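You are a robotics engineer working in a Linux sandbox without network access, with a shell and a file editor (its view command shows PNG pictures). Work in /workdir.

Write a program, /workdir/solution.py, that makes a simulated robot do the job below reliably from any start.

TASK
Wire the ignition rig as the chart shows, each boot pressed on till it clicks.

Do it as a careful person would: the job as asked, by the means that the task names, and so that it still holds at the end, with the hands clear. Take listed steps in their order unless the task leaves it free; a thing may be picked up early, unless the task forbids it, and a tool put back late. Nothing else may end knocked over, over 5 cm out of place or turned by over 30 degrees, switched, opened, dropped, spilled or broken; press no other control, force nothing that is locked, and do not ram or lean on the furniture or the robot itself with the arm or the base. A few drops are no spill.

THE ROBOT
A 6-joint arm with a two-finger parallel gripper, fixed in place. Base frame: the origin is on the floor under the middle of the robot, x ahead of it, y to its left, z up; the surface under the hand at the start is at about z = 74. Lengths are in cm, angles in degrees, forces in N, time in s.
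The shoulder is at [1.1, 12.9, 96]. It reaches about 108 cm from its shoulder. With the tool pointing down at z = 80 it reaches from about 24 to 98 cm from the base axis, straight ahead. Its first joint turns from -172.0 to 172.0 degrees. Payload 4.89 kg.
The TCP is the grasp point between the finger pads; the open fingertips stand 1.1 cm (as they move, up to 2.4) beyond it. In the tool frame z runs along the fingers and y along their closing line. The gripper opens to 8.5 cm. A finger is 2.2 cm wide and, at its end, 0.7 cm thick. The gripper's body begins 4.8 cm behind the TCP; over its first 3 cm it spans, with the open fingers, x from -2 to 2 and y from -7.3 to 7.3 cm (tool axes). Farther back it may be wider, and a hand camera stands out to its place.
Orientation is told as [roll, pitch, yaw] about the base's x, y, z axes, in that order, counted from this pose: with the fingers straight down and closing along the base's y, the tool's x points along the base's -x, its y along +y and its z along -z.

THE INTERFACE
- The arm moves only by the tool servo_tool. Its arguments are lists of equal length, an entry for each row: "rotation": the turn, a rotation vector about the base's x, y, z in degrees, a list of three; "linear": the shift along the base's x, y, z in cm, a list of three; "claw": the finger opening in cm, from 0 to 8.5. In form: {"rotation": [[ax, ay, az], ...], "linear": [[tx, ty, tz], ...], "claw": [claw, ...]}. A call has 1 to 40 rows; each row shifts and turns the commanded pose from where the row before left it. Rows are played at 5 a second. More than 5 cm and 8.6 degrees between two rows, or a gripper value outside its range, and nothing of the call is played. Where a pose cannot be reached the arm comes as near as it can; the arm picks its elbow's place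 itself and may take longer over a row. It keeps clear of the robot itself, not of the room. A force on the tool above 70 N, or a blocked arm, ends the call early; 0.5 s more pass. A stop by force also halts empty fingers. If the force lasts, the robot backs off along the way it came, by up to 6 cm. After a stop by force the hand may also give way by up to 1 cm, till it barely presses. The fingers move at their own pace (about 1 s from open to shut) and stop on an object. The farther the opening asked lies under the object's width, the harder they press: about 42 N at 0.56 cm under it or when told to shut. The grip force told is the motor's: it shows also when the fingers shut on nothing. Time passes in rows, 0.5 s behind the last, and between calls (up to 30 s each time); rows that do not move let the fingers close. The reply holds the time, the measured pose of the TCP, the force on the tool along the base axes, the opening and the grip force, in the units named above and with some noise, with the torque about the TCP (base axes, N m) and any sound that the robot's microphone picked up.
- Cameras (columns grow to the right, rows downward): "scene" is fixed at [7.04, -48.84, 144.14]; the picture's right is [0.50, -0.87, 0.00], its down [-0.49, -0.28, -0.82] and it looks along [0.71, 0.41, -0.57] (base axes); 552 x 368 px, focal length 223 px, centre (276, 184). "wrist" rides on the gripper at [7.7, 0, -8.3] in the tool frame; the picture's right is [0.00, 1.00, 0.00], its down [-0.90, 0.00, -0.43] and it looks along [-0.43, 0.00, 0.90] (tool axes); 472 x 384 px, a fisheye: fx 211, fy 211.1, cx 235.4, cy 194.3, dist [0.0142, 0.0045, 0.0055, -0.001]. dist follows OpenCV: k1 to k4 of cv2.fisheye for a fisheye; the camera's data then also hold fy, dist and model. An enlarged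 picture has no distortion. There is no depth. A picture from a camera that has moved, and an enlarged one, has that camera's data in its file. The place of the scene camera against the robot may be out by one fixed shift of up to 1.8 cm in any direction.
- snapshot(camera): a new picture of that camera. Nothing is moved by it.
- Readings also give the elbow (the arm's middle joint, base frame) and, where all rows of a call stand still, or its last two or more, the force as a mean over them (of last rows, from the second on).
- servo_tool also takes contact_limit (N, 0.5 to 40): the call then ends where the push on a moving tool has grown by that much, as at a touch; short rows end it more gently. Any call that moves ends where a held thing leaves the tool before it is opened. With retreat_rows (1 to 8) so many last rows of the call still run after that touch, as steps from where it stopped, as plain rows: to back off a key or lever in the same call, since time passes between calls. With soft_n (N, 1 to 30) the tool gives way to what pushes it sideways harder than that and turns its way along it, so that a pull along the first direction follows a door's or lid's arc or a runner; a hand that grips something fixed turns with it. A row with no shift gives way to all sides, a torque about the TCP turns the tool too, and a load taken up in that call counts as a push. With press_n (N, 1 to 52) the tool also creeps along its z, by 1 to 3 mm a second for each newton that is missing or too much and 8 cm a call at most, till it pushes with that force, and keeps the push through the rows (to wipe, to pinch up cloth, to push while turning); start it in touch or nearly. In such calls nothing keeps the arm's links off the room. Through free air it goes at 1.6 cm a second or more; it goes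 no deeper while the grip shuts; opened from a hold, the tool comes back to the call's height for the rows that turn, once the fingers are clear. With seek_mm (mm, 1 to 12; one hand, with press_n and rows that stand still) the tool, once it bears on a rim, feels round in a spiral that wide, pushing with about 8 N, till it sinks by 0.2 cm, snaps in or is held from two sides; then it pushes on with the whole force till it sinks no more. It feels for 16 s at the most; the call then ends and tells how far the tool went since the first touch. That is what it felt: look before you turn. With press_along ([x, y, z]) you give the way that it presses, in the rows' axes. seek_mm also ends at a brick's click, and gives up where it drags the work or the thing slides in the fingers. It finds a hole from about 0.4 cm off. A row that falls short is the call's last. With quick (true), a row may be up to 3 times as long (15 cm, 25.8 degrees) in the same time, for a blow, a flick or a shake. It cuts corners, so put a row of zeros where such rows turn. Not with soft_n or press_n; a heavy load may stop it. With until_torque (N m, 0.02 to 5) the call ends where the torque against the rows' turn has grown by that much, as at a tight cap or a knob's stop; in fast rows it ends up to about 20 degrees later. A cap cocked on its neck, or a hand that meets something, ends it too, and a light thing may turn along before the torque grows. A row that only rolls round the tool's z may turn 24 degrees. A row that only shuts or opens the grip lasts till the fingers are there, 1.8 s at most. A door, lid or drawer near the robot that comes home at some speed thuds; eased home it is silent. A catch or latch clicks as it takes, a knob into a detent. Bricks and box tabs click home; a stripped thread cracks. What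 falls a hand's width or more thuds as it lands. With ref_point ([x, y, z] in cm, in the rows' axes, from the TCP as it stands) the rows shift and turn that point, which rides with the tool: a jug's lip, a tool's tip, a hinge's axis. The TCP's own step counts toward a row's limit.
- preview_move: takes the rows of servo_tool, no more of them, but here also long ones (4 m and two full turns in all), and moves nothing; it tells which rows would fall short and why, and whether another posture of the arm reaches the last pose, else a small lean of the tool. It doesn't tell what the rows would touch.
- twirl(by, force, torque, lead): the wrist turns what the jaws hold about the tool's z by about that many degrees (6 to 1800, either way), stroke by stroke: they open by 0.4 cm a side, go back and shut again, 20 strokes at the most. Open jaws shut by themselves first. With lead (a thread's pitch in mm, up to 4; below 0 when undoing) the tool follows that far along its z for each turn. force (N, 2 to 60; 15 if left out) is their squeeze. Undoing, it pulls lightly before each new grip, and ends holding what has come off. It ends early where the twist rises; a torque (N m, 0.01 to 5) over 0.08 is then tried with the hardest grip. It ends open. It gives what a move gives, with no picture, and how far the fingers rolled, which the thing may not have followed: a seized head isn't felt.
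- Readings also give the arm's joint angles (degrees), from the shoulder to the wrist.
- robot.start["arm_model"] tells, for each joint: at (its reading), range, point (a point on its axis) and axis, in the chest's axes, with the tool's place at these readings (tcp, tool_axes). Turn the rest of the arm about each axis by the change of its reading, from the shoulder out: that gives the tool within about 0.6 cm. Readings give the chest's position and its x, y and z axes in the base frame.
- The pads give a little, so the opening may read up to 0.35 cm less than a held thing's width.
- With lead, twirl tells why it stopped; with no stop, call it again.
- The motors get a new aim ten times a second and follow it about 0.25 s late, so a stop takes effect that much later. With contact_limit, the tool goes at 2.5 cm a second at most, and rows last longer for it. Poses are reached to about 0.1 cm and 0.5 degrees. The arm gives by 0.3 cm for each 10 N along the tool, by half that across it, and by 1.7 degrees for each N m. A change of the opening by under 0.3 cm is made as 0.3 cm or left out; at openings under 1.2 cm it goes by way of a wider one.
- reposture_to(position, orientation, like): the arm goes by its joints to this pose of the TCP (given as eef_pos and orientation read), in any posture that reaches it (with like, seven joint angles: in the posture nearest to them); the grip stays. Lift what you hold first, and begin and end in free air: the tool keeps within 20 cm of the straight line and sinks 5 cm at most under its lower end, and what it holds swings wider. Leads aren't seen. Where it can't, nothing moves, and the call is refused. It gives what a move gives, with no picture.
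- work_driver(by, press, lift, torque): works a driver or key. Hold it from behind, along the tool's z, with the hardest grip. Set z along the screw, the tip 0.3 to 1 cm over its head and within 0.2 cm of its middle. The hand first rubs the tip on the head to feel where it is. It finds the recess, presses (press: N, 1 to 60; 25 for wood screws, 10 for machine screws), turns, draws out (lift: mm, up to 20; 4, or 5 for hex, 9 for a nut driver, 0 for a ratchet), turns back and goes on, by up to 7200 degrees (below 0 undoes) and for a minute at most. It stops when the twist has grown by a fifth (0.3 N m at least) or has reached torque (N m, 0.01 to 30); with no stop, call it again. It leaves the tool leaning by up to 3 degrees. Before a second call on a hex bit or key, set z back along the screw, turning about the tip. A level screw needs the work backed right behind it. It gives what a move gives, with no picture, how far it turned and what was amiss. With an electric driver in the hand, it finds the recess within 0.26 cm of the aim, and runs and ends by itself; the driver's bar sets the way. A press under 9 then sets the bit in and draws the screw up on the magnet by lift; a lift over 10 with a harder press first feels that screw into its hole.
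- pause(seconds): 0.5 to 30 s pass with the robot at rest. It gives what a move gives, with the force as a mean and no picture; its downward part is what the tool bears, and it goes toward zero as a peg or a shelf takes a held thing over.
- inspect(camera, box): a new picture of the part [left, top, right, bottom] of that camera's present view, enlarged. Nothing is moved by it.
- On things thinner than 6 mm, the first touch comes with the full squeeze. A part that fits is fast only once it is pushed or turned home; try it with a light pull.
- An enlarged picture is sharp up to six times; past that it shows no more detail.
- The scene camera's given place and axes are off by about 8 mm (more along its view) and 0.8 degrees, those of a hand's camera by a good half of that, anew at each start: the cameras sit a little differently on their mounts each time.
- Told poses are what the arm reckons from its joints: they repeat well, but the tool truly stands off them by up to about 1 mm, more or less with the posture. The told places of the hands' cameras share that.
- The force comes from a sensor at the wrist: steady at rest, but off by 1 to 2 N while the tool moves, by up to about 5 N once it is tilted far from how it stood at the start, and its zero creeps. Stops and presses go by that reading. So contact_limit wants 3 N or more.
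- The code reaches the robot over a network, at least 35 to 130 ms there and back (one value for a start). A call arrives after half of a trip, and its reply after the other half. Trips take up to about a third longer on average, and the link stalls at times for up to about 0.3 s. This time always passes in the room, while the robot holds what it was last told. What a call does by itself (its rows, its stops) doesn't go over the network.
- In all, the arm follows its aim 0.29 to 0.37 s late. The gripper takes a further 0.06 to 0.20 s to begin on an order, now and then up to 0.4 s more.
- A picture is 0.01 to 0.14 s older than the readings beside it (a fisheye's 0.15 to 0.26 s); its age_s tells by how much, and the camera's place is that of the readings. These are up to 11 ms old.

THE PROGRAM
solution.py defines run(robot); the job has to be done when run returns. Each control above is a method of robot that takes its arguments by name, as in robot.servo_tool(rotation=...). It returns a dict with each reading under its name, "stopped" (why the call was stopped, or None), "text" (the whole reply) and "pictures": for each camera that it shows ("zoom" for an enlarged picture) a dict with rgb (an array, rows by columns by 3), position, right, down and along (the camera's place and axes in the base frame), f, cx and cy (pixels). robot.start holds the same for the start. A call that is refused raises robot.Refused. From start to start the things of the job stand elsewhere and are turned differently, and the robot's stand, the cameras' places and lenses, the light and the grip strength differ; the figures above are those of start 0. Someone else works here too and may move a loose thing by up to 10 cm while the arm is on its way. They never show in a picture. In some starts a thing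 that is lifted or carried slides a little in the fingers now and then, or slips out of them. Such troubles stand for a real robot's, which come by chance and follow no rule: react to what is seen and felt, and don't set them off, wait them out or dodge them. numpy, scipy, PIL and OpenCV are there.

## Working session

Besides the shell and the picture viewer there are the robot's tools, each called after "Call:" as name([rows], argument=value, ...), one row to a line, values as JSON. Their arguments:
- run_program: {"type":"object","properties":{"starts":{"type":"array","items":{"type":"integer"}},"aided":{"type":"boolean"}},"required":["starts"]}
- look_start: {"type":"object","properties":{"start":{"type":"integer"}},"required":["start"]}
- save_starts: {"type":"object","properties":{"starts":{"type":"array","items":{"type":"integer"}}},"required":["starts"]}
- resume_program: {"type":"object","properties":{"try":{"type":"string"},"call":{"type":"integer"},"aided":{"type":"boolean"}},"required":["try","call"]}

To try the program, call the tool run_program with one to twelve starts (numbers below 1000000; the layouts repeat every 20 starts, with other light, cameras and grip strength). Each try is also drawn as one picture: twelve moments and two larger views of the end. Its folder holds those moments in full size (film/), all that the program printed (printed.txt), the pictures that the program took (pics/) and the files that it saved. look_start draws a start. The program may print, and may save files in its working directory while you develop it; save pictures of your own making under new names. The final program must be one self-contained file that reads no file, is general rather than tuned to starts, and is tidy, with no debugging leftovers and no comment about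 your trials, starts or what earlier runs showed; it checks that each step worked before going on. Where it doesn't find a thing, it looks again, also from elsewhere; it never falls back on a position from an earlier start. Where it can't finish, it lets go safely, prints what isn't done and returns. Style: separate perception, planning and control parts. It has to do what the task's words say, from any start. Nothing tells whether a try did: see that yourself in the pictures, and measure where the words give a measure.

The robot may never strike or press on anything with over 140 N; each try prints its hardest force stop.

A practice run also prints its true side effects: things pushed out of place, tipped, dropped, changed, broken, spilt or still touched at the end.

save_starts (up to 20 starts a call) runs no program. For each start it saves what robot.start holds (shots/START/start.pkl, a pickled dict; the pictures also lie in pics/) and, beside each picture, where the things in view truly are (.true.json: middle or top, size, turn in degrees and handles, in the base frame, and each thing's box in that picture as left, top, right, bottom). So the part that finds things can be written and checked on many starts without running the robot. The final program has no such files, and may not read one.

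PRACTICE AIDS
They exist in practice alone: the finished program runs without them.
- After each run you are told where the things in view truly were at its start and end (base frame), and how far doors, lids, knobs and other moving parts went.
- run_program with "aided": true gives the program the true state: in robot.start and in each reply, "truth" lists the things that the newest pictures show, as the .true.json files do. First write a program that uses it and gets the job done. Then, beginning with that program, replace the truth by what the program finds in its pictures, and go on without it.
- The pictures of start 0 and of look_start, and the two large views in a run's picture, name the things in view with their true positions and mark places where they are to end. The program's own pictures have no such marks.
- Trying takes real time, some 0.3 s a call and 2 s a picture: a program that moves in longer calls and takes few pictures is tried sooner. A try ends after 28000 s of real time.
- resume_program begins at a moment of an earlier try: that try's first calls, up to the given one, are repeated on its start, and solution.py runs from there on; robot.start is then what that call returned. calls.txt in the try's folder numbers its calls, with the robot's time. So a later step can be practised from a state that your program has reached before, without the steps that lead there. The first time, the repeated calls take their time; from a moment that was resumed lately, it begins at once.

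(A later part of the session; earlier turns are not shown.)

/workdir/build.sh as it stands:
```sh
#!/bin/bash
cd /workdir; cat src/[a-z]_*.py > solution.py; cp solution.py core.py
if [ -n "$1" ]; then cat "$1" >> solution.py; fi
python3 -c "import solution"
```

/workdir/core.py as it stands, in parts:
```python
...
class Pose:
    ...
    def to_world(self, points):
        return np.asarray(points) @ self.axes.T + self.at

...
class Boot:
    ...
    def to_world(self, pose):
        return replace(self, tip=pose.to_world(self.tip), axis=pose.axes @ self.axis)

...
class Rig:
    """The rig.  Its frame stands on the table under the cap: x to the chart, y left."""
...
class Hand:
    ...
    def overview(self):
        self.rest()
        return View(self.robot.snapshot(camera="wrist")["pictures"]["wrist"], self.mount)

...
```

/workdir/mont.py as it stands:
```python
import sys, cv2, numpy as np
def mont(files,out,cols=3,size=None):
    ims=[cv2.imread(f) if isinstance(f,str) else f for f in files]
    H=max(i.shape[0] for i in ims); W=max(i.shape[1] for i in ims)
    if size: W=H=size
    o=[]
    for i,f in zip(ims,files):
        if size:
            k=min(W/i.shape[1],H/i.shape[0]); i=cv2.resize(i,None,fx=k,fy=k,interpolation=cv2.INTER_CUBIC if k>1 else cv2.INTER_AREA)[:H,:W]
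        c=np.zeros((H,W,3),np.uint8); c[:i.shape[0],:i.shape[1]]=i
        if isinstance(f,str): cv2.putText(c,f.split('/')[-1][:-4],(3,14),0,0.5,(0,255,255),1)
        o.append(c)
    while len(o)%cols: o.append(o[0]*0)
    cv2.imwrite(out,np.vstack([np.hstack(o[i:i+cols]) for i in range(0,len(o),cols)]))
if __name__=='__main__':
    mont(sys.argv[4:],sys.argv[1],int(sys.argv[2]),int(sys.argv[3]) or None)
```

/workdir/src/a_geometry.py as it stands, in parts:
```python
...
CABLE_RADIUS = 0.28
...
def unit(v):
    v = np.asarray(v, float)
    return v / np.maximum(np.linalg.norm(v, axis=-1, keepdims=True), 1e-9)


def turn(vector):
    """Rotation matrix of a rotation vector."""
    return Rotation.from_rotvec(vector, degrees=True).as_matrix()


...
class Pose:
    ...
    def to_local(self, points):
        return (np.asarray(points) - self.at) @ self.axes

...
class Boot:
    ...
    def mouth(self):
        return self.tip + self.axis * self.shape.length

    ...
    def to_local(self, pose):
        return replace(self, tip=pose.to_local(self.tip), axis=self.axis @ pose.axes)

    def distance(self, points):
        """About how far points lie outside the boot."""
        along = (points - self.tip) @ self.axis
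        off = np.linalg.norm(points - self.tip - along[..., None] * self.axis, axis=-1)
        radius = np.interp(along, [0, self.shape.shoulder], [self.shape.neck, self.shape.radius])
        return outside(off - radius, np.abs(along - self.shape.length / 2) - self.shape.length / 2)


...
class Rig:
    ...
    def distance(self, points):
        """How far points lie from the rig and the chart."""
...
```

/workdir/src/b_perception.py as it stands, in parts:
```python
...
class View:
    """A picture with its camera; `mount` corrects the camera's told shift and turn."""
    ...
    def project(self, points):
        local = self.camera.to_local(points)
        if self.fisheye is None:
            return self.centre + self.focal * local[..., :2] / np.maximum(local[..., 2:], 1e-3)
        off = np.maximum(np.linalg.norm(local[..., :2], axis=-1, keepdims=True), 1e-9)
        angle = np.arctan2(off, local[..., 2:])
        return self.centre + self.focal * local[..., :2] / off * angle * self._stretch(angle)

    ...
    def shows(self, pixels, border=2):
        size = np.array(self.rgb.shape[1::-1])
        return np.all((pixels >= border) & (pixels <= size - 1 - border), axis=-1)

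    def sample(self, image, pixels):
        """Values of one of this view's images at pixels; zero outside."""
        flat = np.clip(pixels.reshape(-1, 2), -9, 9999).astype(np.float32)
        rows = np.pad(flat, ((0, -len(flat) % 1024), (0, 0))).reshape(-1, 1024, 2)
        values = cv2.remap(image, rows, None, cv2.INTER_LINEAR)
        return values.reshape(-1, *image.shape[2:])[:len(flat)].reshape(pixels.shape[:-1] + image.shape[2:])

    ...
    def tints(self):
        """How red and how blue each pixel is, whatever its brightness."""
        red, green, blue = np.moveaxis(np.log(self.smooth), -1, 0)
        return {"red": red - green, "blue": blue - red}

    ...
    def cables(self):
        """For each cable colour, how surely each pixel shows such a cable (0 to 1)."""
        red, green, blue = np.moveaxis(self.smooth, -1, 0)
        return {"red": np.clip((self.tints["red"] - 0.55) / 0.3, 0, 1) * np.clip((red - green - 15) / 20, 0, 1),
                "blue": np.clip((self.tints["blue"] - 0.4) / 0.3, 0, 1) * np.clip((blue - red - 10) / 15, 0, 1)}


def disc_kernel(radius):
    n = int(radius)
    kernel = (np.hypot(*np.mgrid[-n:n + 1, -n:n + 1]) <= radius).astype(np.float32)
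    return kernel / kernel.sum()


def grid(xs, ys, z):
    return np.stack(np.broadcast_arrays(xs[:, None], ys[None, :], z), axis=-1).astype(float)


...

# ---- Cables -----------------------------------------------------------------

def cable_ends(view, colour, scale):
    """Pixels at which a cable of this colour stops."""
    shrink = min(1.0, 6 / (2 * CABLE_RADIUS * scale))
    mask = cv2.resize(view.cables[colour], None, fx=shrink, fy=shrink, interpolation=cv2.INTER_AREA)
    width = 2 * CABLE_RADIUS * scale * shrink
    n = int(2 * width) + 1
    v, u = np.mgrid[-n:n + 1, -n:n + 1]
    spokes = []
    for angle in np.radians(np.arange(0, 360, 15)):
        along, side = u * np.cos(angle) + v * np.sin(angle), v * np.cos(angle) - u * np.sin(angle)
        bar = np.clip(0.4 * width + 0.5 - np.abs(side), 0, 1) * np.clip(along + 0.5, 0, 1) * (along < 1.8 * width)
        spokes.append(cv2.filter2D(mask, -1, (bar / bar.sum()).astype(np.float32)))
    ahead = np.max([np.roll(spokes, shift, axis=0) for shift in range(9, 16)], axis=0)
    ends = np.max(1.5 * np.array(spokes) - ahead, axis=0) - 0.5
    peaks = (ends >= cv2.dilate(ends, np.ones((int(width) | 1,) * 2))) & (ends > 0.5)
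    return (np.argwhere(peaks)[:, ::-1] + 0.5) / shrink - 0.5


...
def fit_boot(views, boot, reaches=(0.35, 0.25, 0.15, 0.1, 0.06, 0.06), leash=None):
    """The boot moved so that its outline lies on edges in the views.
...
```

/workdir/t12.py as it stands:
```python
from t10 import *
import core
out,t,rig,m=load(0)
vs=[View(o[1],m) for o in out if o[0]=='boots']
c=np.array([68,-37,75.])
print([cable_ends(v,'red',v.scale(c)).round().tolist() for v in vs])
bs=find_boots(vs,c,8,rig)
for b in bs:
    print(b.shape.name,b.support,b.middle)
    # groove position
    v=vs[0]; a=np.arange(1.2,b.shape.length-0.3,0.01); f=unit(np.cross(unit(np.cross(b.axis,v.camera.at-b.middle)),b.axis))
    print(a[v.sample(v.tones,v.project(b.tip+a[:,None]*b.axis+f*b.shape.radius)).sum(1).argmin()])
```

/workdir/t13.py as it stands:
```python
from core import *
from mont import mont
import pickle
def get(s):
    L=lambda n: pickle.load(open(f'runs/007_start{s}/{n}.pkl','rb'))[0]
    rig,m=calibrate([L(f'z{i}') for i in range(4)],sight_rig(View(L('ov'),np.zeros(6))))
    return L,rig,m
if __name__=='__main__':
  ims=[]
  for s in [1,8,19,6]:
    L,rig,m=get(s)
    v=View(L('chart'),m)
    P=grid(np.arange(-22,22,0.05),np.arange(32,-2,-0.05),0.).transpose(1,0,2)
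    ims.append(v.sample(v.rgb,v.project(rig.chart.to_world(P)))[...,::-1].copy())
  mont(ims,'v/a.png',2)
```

View /workdir/v/a.png

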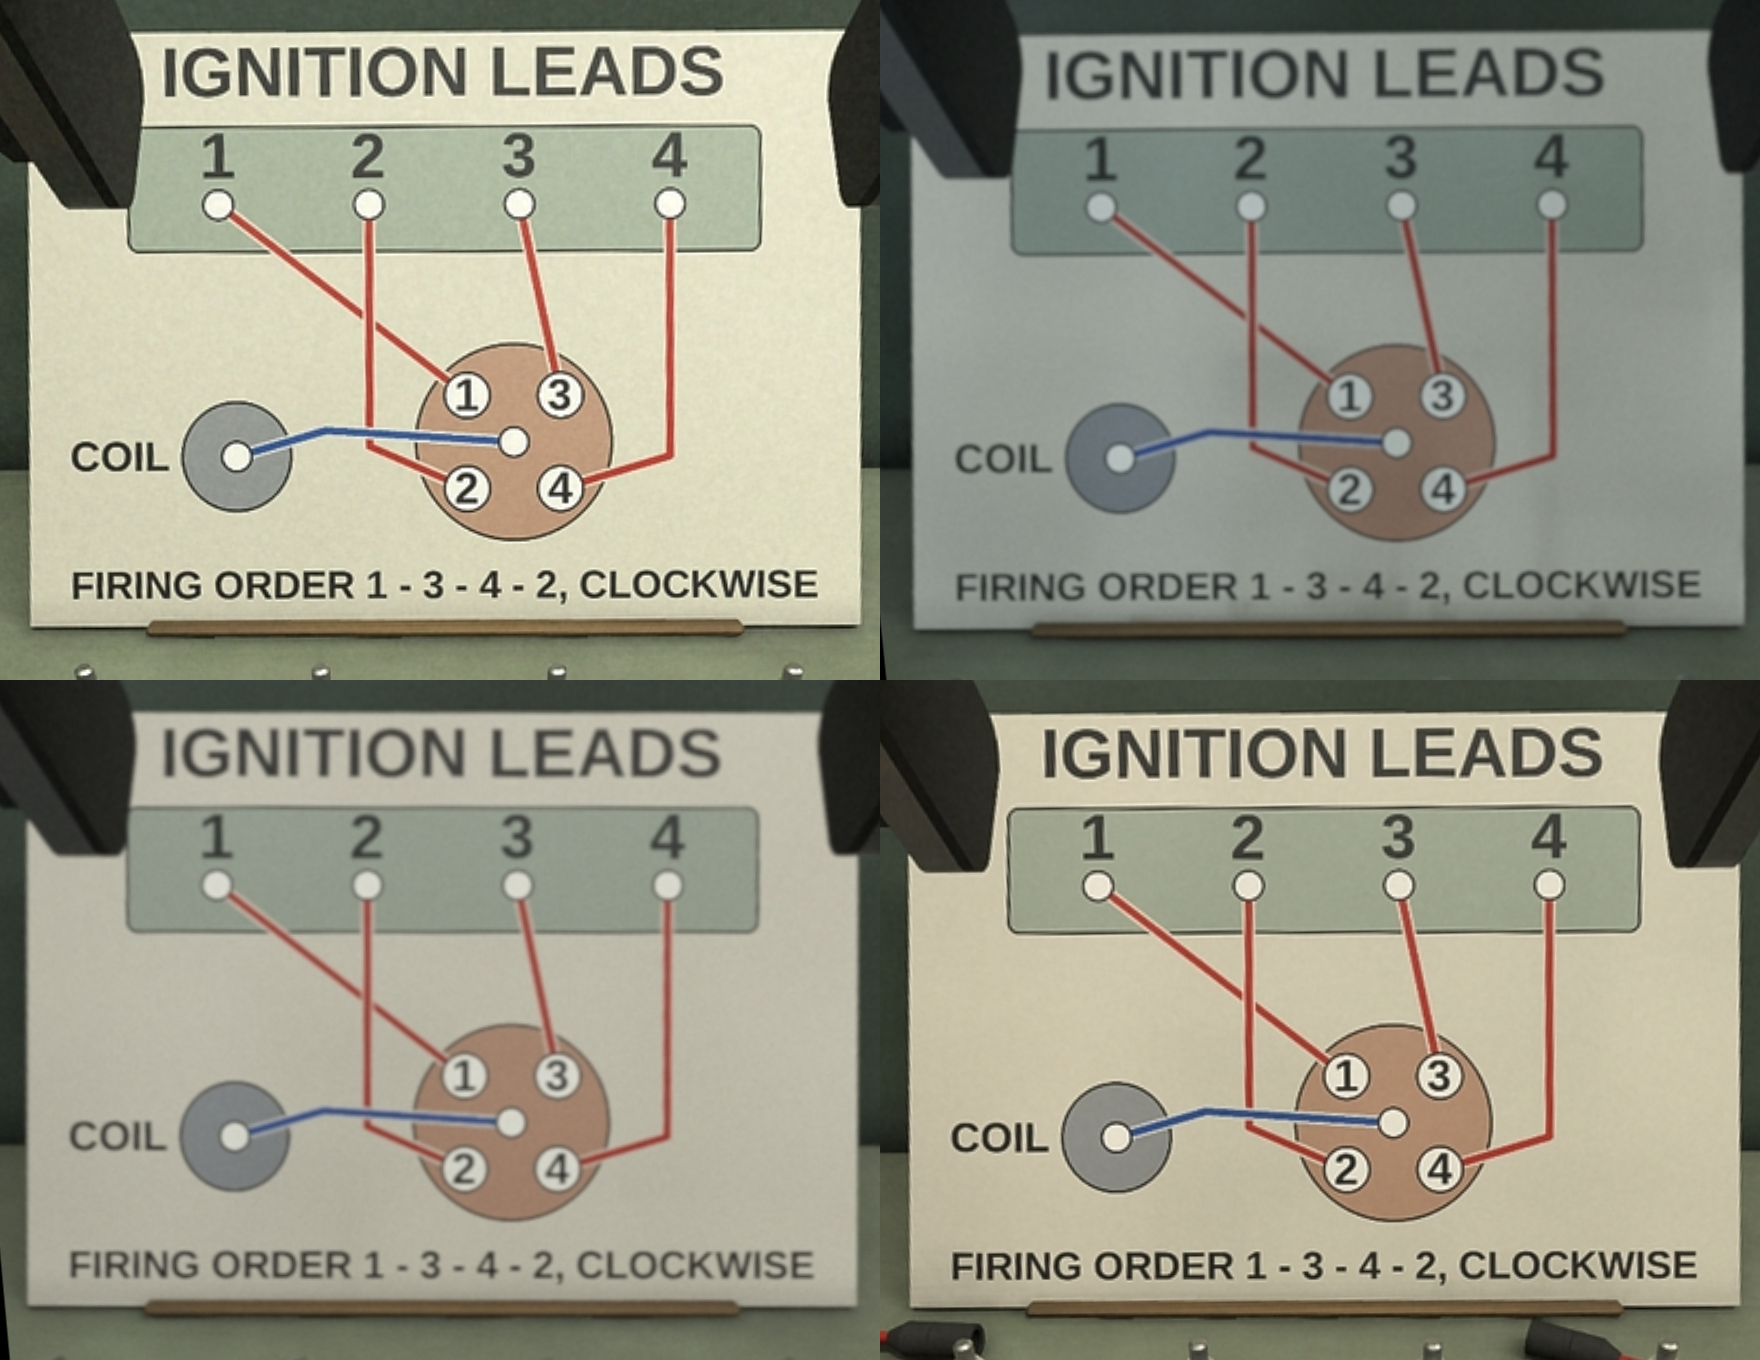

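```bash
cd /workdir && python3 - <<'E'
p='src/b_perception.py'
s=open(p).read()
a=s.index("    spokes = []"); b=s.index("    peaks = (ends >=")
s=s[:a]+'''    ends = np.zeros_like(mask)
    for angle in np.radians(np.arange(0, 360, 15)):
        along, side = u * np.cos(angle) + v * np.sin(angle), v * np.cos(angle) - u * np.sin(angle)
        past = np.clip(along + 0.5, 0, 1)
        behind = np.clip(0.4 * width + 0.5 - np.abs(side), 0, 1) * (1 - past) * (along > -1.7 * width)
        ahead = (np.abs(side) < 1.1 * width) * past * (along < 1.2 * width)
        kernel = behind / behind.sum() - 2.2 * ahead / ahead.sum()
        ends = np.maximum(ends, cv2.filter2D(mask, -1, kernel.astype(np.float32)))
'''+s[b:]
s=s.replace("& (ends > 0.5)","& (ends > 0.55)")
a=s.index("# ---- Cables")
s=s[:a]+'''# ---- The chart --------------------------------------------------------------

def read_chart(view, rig):
    """For each plug the tower that the chart marks with its number; None if it is not legible."""
    step, shrink = 0.05, 0.68

    def patch(middle, half_width, half_height, step):
        points = grid(np.arange(-half_width, half_width, step), np.arange(-half_height, half_height, step), 0.0)
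        return view.sample(view.smooth, view.project(rig.chart.to_world(points + [*middle, 0])))

    sheet = np.log(np.maximum(patch((0, 15), 20, 14, 0.2), 1))
    brown = sheet[..., 0] - sheet[..., 2]
    fill = cv2.filter2D(np.clip(brown - np.median(brown), 0, 0.3), -1, disc_kernel(4.9 / 0.2))
    cap = np.array(np.unravel_index(fill.argmax(), fill.shape)) * 0.2 + [-20, 1]
    towers = list(Rig.TOWERS)[:4]
    marks = [patch(cap + [-y, x], 1.3, 1.5, step * shrink)[..., 1].copy() for x, y, _ in map(Rig.TOWERS.get, towers)]
    likeness = []
    for _, y, _ in Rig.PLUGS.values():
        label = patch(cap + [-y, 14.3], 1.5, 1.4, step)[..., 1]
        ink = np.argwhere(label < (label.min() + np.median(label)) / 2)
        if len(ink) < 50:
            return None
        glyph = patch(cap + [-y, 14.3] + (ink.min(axis=0) + ink.max(axis=0)) / 2 * step - [1.5, 1.4], 1.0, 1.25, step)
        likeness.append([cv2.matchTemplate(mark, glyph[..., 1].copy(), cv2.TM_CCOEFF_NORMED).max() for mark in marks])
    plugs, places = linear_sum_assignment(likeness, maximize=True)
    if np.array(likeness)[plugs, places].min() < 0.75:
        return None
    return {plug: towers[place] for plug, place in zip(Rig.PLUGS, places)}


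'''+s[a:]
open(p,'w').write(s)
E
./build.sh && python3 t12.py | sed -n 2p; cat > t14.py <<'E'
from t13 import *
import core
o=core.linear_sum_assignment
def l(m,**k):
    print(np.round(m,2).tolist()); return o(m,**k)
core.linear_sum_assignment=l
for s in [1,2,8,10,14,18,19,5,6]:
    L,rig,m=get(s); print(s,list((read_chart(View(L('chart'),m),rig) or {}).values()))
E
python3 t14.py
```

```text
[[[23.0, 33.0], [185.0, 49.0], [75.0, 65.0], [112.0, 80.0], [227.0, 91.0], [148.0, 96.0], [2.0, 258.0], [86.0, 310.0], [2.0, 316.0]], [[7.0, 28.0], [125.0, 69.0], [2.0, 79.0], [28.0, 89.0], [110.0, 125.0], [223.0, 136.0], [2.0, 243.0], [94.0, 290.0], [38.0, 305.0]], [[114.0, 282.0], [119.0, 332.0], [302.0, 363.0], [292.0, 429.0], [215.0, 459.0], [43.0, 470.0]], [[189.0, 2.0], [240.0, 7.0], [448.0, 108.0], [179.0, 119.0], [443.0, 205.0], [392.0, 235.0]]]
[[0.8700000047683716, 0.699999988079071, 0.5600000023841858, 0.5799999833106995], [0.5600000023841858, 0.699999988079071, 0.949999988079071, 0.5400000214576721], [0.6200000047683716, 0.9700000286102295, 0.7099999785423279, 0.49000000953674316], [0.4300000071525574, 0.5299999713897705, 0.44999998807907104, 0.9800000190734863]]
1 ['rear left tower', 'front left tower', 'rear right tower', 'front right tower']
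[[0.9700000286102295, 0.6700000166893005, 0.5400000214576721, 0.5699999928474426], [0.550000011920929, 0.7099999785423279, 0.9700000286102295, 0.4300000071525574], [0.6299999952316284, 0.9800000190734863, 0.7099999785423279, 0.46000000834465027], [0.4699999988079071, 0.5299999713897705, 0.4300000071525574, 0.9800000190734863]]
2 ['rear left tower', 'front left tower', 'rear right tower', 'front right tower']
[[0.9700000286102295, 0.7200000286102295, 0.5600000023841858, 0.5799999833106995], [0.5199999809265137, 0.7099999785423279, 0.9599999785423279, 0.4000000059604645], [0.6499999761581421, 0.9700000286102295, 0.6899999976158142, 0.5099999904632568], [0.5400000214576721, 0.5600000023841858, 0.4300000071525574, 0.9700000286102295]]
8 ['rear left tower', 'front left tower', 'rear right tower', 'front right tower']
[[0.9800000190734863, 0.6800000071525574, 0.5299999713897705, 0.5799999833106995], [0.5400000214576721, 0.7300000190734863, 0.9700000286102295, 0.4300000071525574], [0.6399999856948853, 0.9800000190734863, 0.7099999785423279, 0.5], [0.5199999809265137, 0.5400000214576721, 0.41999998688697815, 0.9800000190734863]]
10 ['rear left tower', 'front left tower', 'rear right tower', 'front right tower']
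[[0.9700000286102295, 0.6499999761581421, 0.550000011920929, 0.5400000214576721], [0.5199999809265137, 0.7099999785423279, 0.9800000190734863, 0.44999998807907104], [0.6299999952316284, 0.9800000190734863, 0.7099999785423279, 0.46000000834465027], [0.47999998927116394, 0.5299999713897705, 0.44999998807907104, 0.9800000190734863]]
14 ['rear left tower', 'front left tower', 'rear right tower', 'front right tower']
[[0.9800000190734863, 0.6800000071525574, 0.5600000023841858, 0.5600000023841858], [0.5299999713897705, 0.7099999785423279, 0.9800000190734863, 0.46000000834465027], [0.6299999952316284, 0.9800000190734863, 0.7200000286102295, 0.46000000834465027], [0.4699999988079071, 0.5400000214576721, 0.44999998807907104, 0.9800000190734863]]
18 ['rear left tower', 'front left tower', 'rear right tower', 'front right tower']
[[0.9700000286102295, 0.7400000095367432, 0.5699999928474426, 0.6200000047683716], [0.5400000214576721, 0.7099999785423279, 0.9700000286102295, 0.4099999964237213], [0.6600000262260437, 0.9700000286102295, 0.7099999785423279, 0.5099999904632568], [0.5099999904632568, 0.5699999928474426, 0.4399999976158142, 0.9800000190734863]]
19 ['rear left tower', 'front left tower', 'rear right tower', 'front right tower']
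[[0.9800000190734863, 0.7300000190734863, 0.5400000214576721, 0.6399999856948853], [0.5299999713897705, 0.7200000286102295, 0.9700000286102295, 0.4300000071525574], [0.6499999761581421, 0.9700000286102295, 0.6899999976158142, 0.5299999713897705], [0.5199999809265137, 0.5600000023841858, 0.41999998688697815, 0.9800000190734863]]
5 ['rear left tower', 'front left tower', 'rear right tower', 'front right tower']
[[0.9800000190734863, 0.6700000166893005, 0.5299999713897705, 0.550000011920929], [0.5400000214576721, 0.7300000190734863, 0.9700000286102295, 0.46000000834465027], [0.6299999952316284, 0.9800000190734863, 0.699999988079071, 0.46000000834465027], [0.4699999988079071, 0.5299999713897705, 0.4300000071525574, 0.9800000190734863]]
6 ['rear left tower', 'front left tower', 'rear right tower', 'front right tower']
```

```bash
cd /workdir && python3 - <<'E'
p='src/b_perception.py'
s=open(p).read()
a=s.index("    n = int(2 * width) + 1\n    v, u"); b=s.index("    peaks = (ends >=")
s=s[:a]+'''    n = int(2.6 * width) + 1
    v, u = np.mgrid[-n:n + 1, -n:n + 1]
    ends = np.zeros_like(mask)

    def cover(along, side, first, last, half_width):
        inside = np.minimum(np.minimum(along - first * width, last * width - along), half_width * width - np.abs(side))
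        kernel = np.clip(inside + 0.5, 0, 1).astype(np.float32)
        return cv2.filter2D(mask, -1, kernel / kernel.sum())

    for angle in np.radians(np.arange(0, 360, 15)):
        frame = u * np.cos(angle) + v * np.sin(angle), v * np.cos(angle) - u * np.sin(angle)
        near, far, ahead = cover(*frame, -0.9, 0, 0.4), cover(*frame, -2.4, -1.5, 0.3), cover(*frame, 0, 1.2, 1.1)
        ends = np.maximum(ends, np.minimum(near, 1.4 * far) - 2.2 * ahead)
'''+s[b:]
s=s.replace("& (ends > 0.55)","& (ends > 0.45)")
s+='''

def boot_in_hand(view, tool, expected):
    """The boot between the fingers, in the tool's frame, searched for around where it was."""
    eye = tool.to_local(view.camera.at)

    def leash(boot):
        local = boot.to_local(tool)
        depth = np.linalg.norm(local.middle - eye) - np.linalg.norm(expected.middle - eye)
        return [2 * local.tip[1], 2 * local.mouth[1], 0.15 * depth]

    def fit(slide, swing):
        axis = turn([0, swing, 0]) @ expected.axis
        tip = expected.middle + slide * expected.axis - axis * expected.shape.length / 2
        return fit_boot([view], replace(expected, tip=tip, axis=axis).to_world(tool), leash=leash).to_local(tool)

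    best = fit(0, 0)
    if best.support < 0.8:
        others = [fit(slide, swing) for slide in (-1.0, -0.5, 0, 0.5, 1.0) for swing in (-15, 0, 15)]
        best = max([best] + others, key=lambda boot: boot.support - 0.05 * np.linalg.norm(boot.middle - expected.middle))
    return best


# ---- Leads ------------------------------------------------------------------

def lead_patches(view, rig):
    """(colour, points) for each patch of cable that lies on the table in an overview."""
    step = 0.4
    points = grid(np.arange(15, 110, step), np.arange(-75, 65, step), rig.table + CABLE_RADIUS)
    pixels = view.project(points)
    patches = []
    for colour, mask in view.cables.items():
        lit = view.sample(mask, pixels) > 0.25
        spots = points[lit]
        lines = spots[:, None] + unit(view.camera.at - spots)[:, None] * np.arange(2.0, 45, 1.0)[:, None]
        lit[lit] = ~rig.screens(lines).any(axis=1)
        count, labels = cv2.connectedComponents(cv2.dilate(lit.astype(np.uint8), np.ones((3, 3))))
        patches += [(colour, points[lit & (labels == label)]) for label in range(1, count)]
    return [(colour, patch) for colour, patch in patches if len(patch) * step ** 2 > 4]
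'''
open(p,'w').write(s)
p='src/a_geometry.py'
s=open(p).read()
s+='''
    def screens(self, points):
        """Which points lie in the chart, the cap, the coil or the room that fitted leads take up."""
        local = self.frame.to_local(points)
        bows = np.all((local > (-5, -9, 8)) & (local < (14, 17, 24)), axis=-1)
        return bows | (self.distance(points) < 0.6)
'''
open(p,'w').write(s)
E
./build.sh && python3 t12.py | sed -n 2p
cat > t15.py <<'E'
from t13 import *
ims=[]
for s in [1,2,8,10,14,18,19,5,6]:
    L,rig,m=get(s)
    for n in ('fL','fR'):
        v=View(L(n),m); ps=lead_patches(v,rig)
        print(s,n,v.camera.at.round(),[(c,len(p),p.mean(0)[:2].round().tolist()) for c,p in ps])
E
python3 t15.py
```

```text
[[[54.0, 44.0], [227.0, 96.0], [18.0, 263.0], [86.0, 310.0]], [[17.0, 28.0], [33.0, 94.0], [125.0, 130.0], [223.0, 136.0], [17.0, 243.0], [94.0, 290.0]], [[109.0, 282.0], [302.0, 363.0], [215.0, 454.0], [43.0, 459.0]], [[240.0, 17.0], [179.0, 32.0], [220.0, 78.0], [179.0, 119.0], [443.0, 119.0], [392.0, 235.0]]]
1 fL [ 64.  24. 117.] [('red', 43, [79.0, 23.0]), ('blue', 39, [63.0, 25.0]), ('blue', 27, [66.0, 21.0])]
1 fR [ 64. -36. 117.] []
2 fL [ 64.  29. 116.] [('red', 70, [73.0, 37.0]), ('red', 26, [81.0, 34.0]), ('blue', 78, [56.0, 23.0])]
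2 fR [ 64. -31. 116.] [('red', 71, [54.0, -23.0]), ('red', 25, [77.0, -31.0])]
8 fL [ 71.  29. 116.] [('blue', 80, [65.0, 35.0]), ('blue', 27, [67.0, 29.0])]
8 fR [ 71. -31. 116.] []
10 fL [ 61.  28. 117.] [('blue', 54, [49.0, 21.0]), ('blue', 30, [52.0, 15.0])]
10 fR [ 61. -32. 117.] []
14 fL [ 60.  15. 117.] [('red', 172, [75.0, 19.0])]
14 fR [ 60. -45. 117.] [('red', 73, [53.0, -49.0])]
18 fL [ 57.  22. 117.] [('blue', 29, [41.0, 25.0]), ('blue', 33, [44.0, 24.0])]
18 fR [ 57. -38. 117.] []
19 fL [ 61.  24. 116.] []
19 fR [ 61. -36. 116.] []
5 fL [ 57.  14. 117.] []
5 fR [ 57. -46. 117.] []
6 fL [ 68.  24. 117.] [('red', 25, [75.0, 28.0]), ('blue', 73, [62.0, 19.0])]
6 fR [ 68. -36. 117.] []
```

```bash
cd /workdir && python3 - <<'E'
p='src/b_perception.py'
s=open(p).read()
s=s.replace('''    for colour, mask in view.cables.items():
        lit = view.sample(mask, pixels) > 0.25
''','''    for colour, tint in view.tints.items():
        thin = cv2.morphologyEx(view.sample(tint, pixels), cv2.MORPH_TOPHAT, np.ones((7, 7)))
        lit = (thin > 0.25) & (view.sample(view.smooth, pixels).max(axis=-1) > 40) & view.shows(pixels, 8)
''')
open(p,'w').write(s)
E
./build.sh
cat > t15.py <<'E'
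from t13 import *
ims=[]
for s in [1,2,8,10,14,18,19,5,6]:
    L,rig,m=get(s)
    for n in ('fL','fR'):
        v=View(L(n),m); ps=lead_patches(v,rig)
        im=v.rgb[...,::-1].copy()
        for c,p in ps:
            for q in v.project(p): cv2.circle(im,tuple(q.round().astype(int)),0,(0,255,255) if c=='red' else (255,255,0))
        ims.append(im)
        print(s,n,[(c[0],len(p)) for c,p in ps])
mont(ims,'v/a.png',4)
E
python3 t15.py
```

```text
1 fL [('r', 363), ('b', 168), ('b', 167)]
1 fR [('r', 161), ('r', 174)]
2 fL [('r', 155), ('r', 173), ('r', 182), ('b', 177), ('b', 138)]
2 fR [('r', 179), ('r', 173), ('b', 107), ('b', 60)]
8 fL [('r', 167), ('r', 185), ('b', 129), ('b', 50)]
8 fR [('r', 168), ('r', 176), ('b', 36)]
10 fL [('r', 98), ('r', 185), ('r', 197), ('b', 176)]
10 fR [('r', 179), ('r', 183), ('b', 90), ('b', 25)]
14 fL [('r', 43), ('r', 355), ('b', 189), ('b', 241)]
14 fR [('r', 172), ('r', 194), ('b', 53)]
18 fL [('r', 30), ('r', 130), ('r', 52), ('r', 180), ('b', 180), ('b', 54)]
18 fR [('r', 169), ('r', 166)]
19 fL [('r', 30), ('r', 164), ('r', 188), ('b', 176)]
19 fR [('r', 174), ('r', 167), ('b', 28)]
5 fL [('r', 37), ('r', 168), ('r', 192), ('b', 179)]
5 fR [('r', 170), ('r', 170), ('b', 70)]
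6 fL [('r', 169), ('r', 209), ('b', 185)]
6 fR [('r', 166), ('r', 163), ('b', 181)]
```

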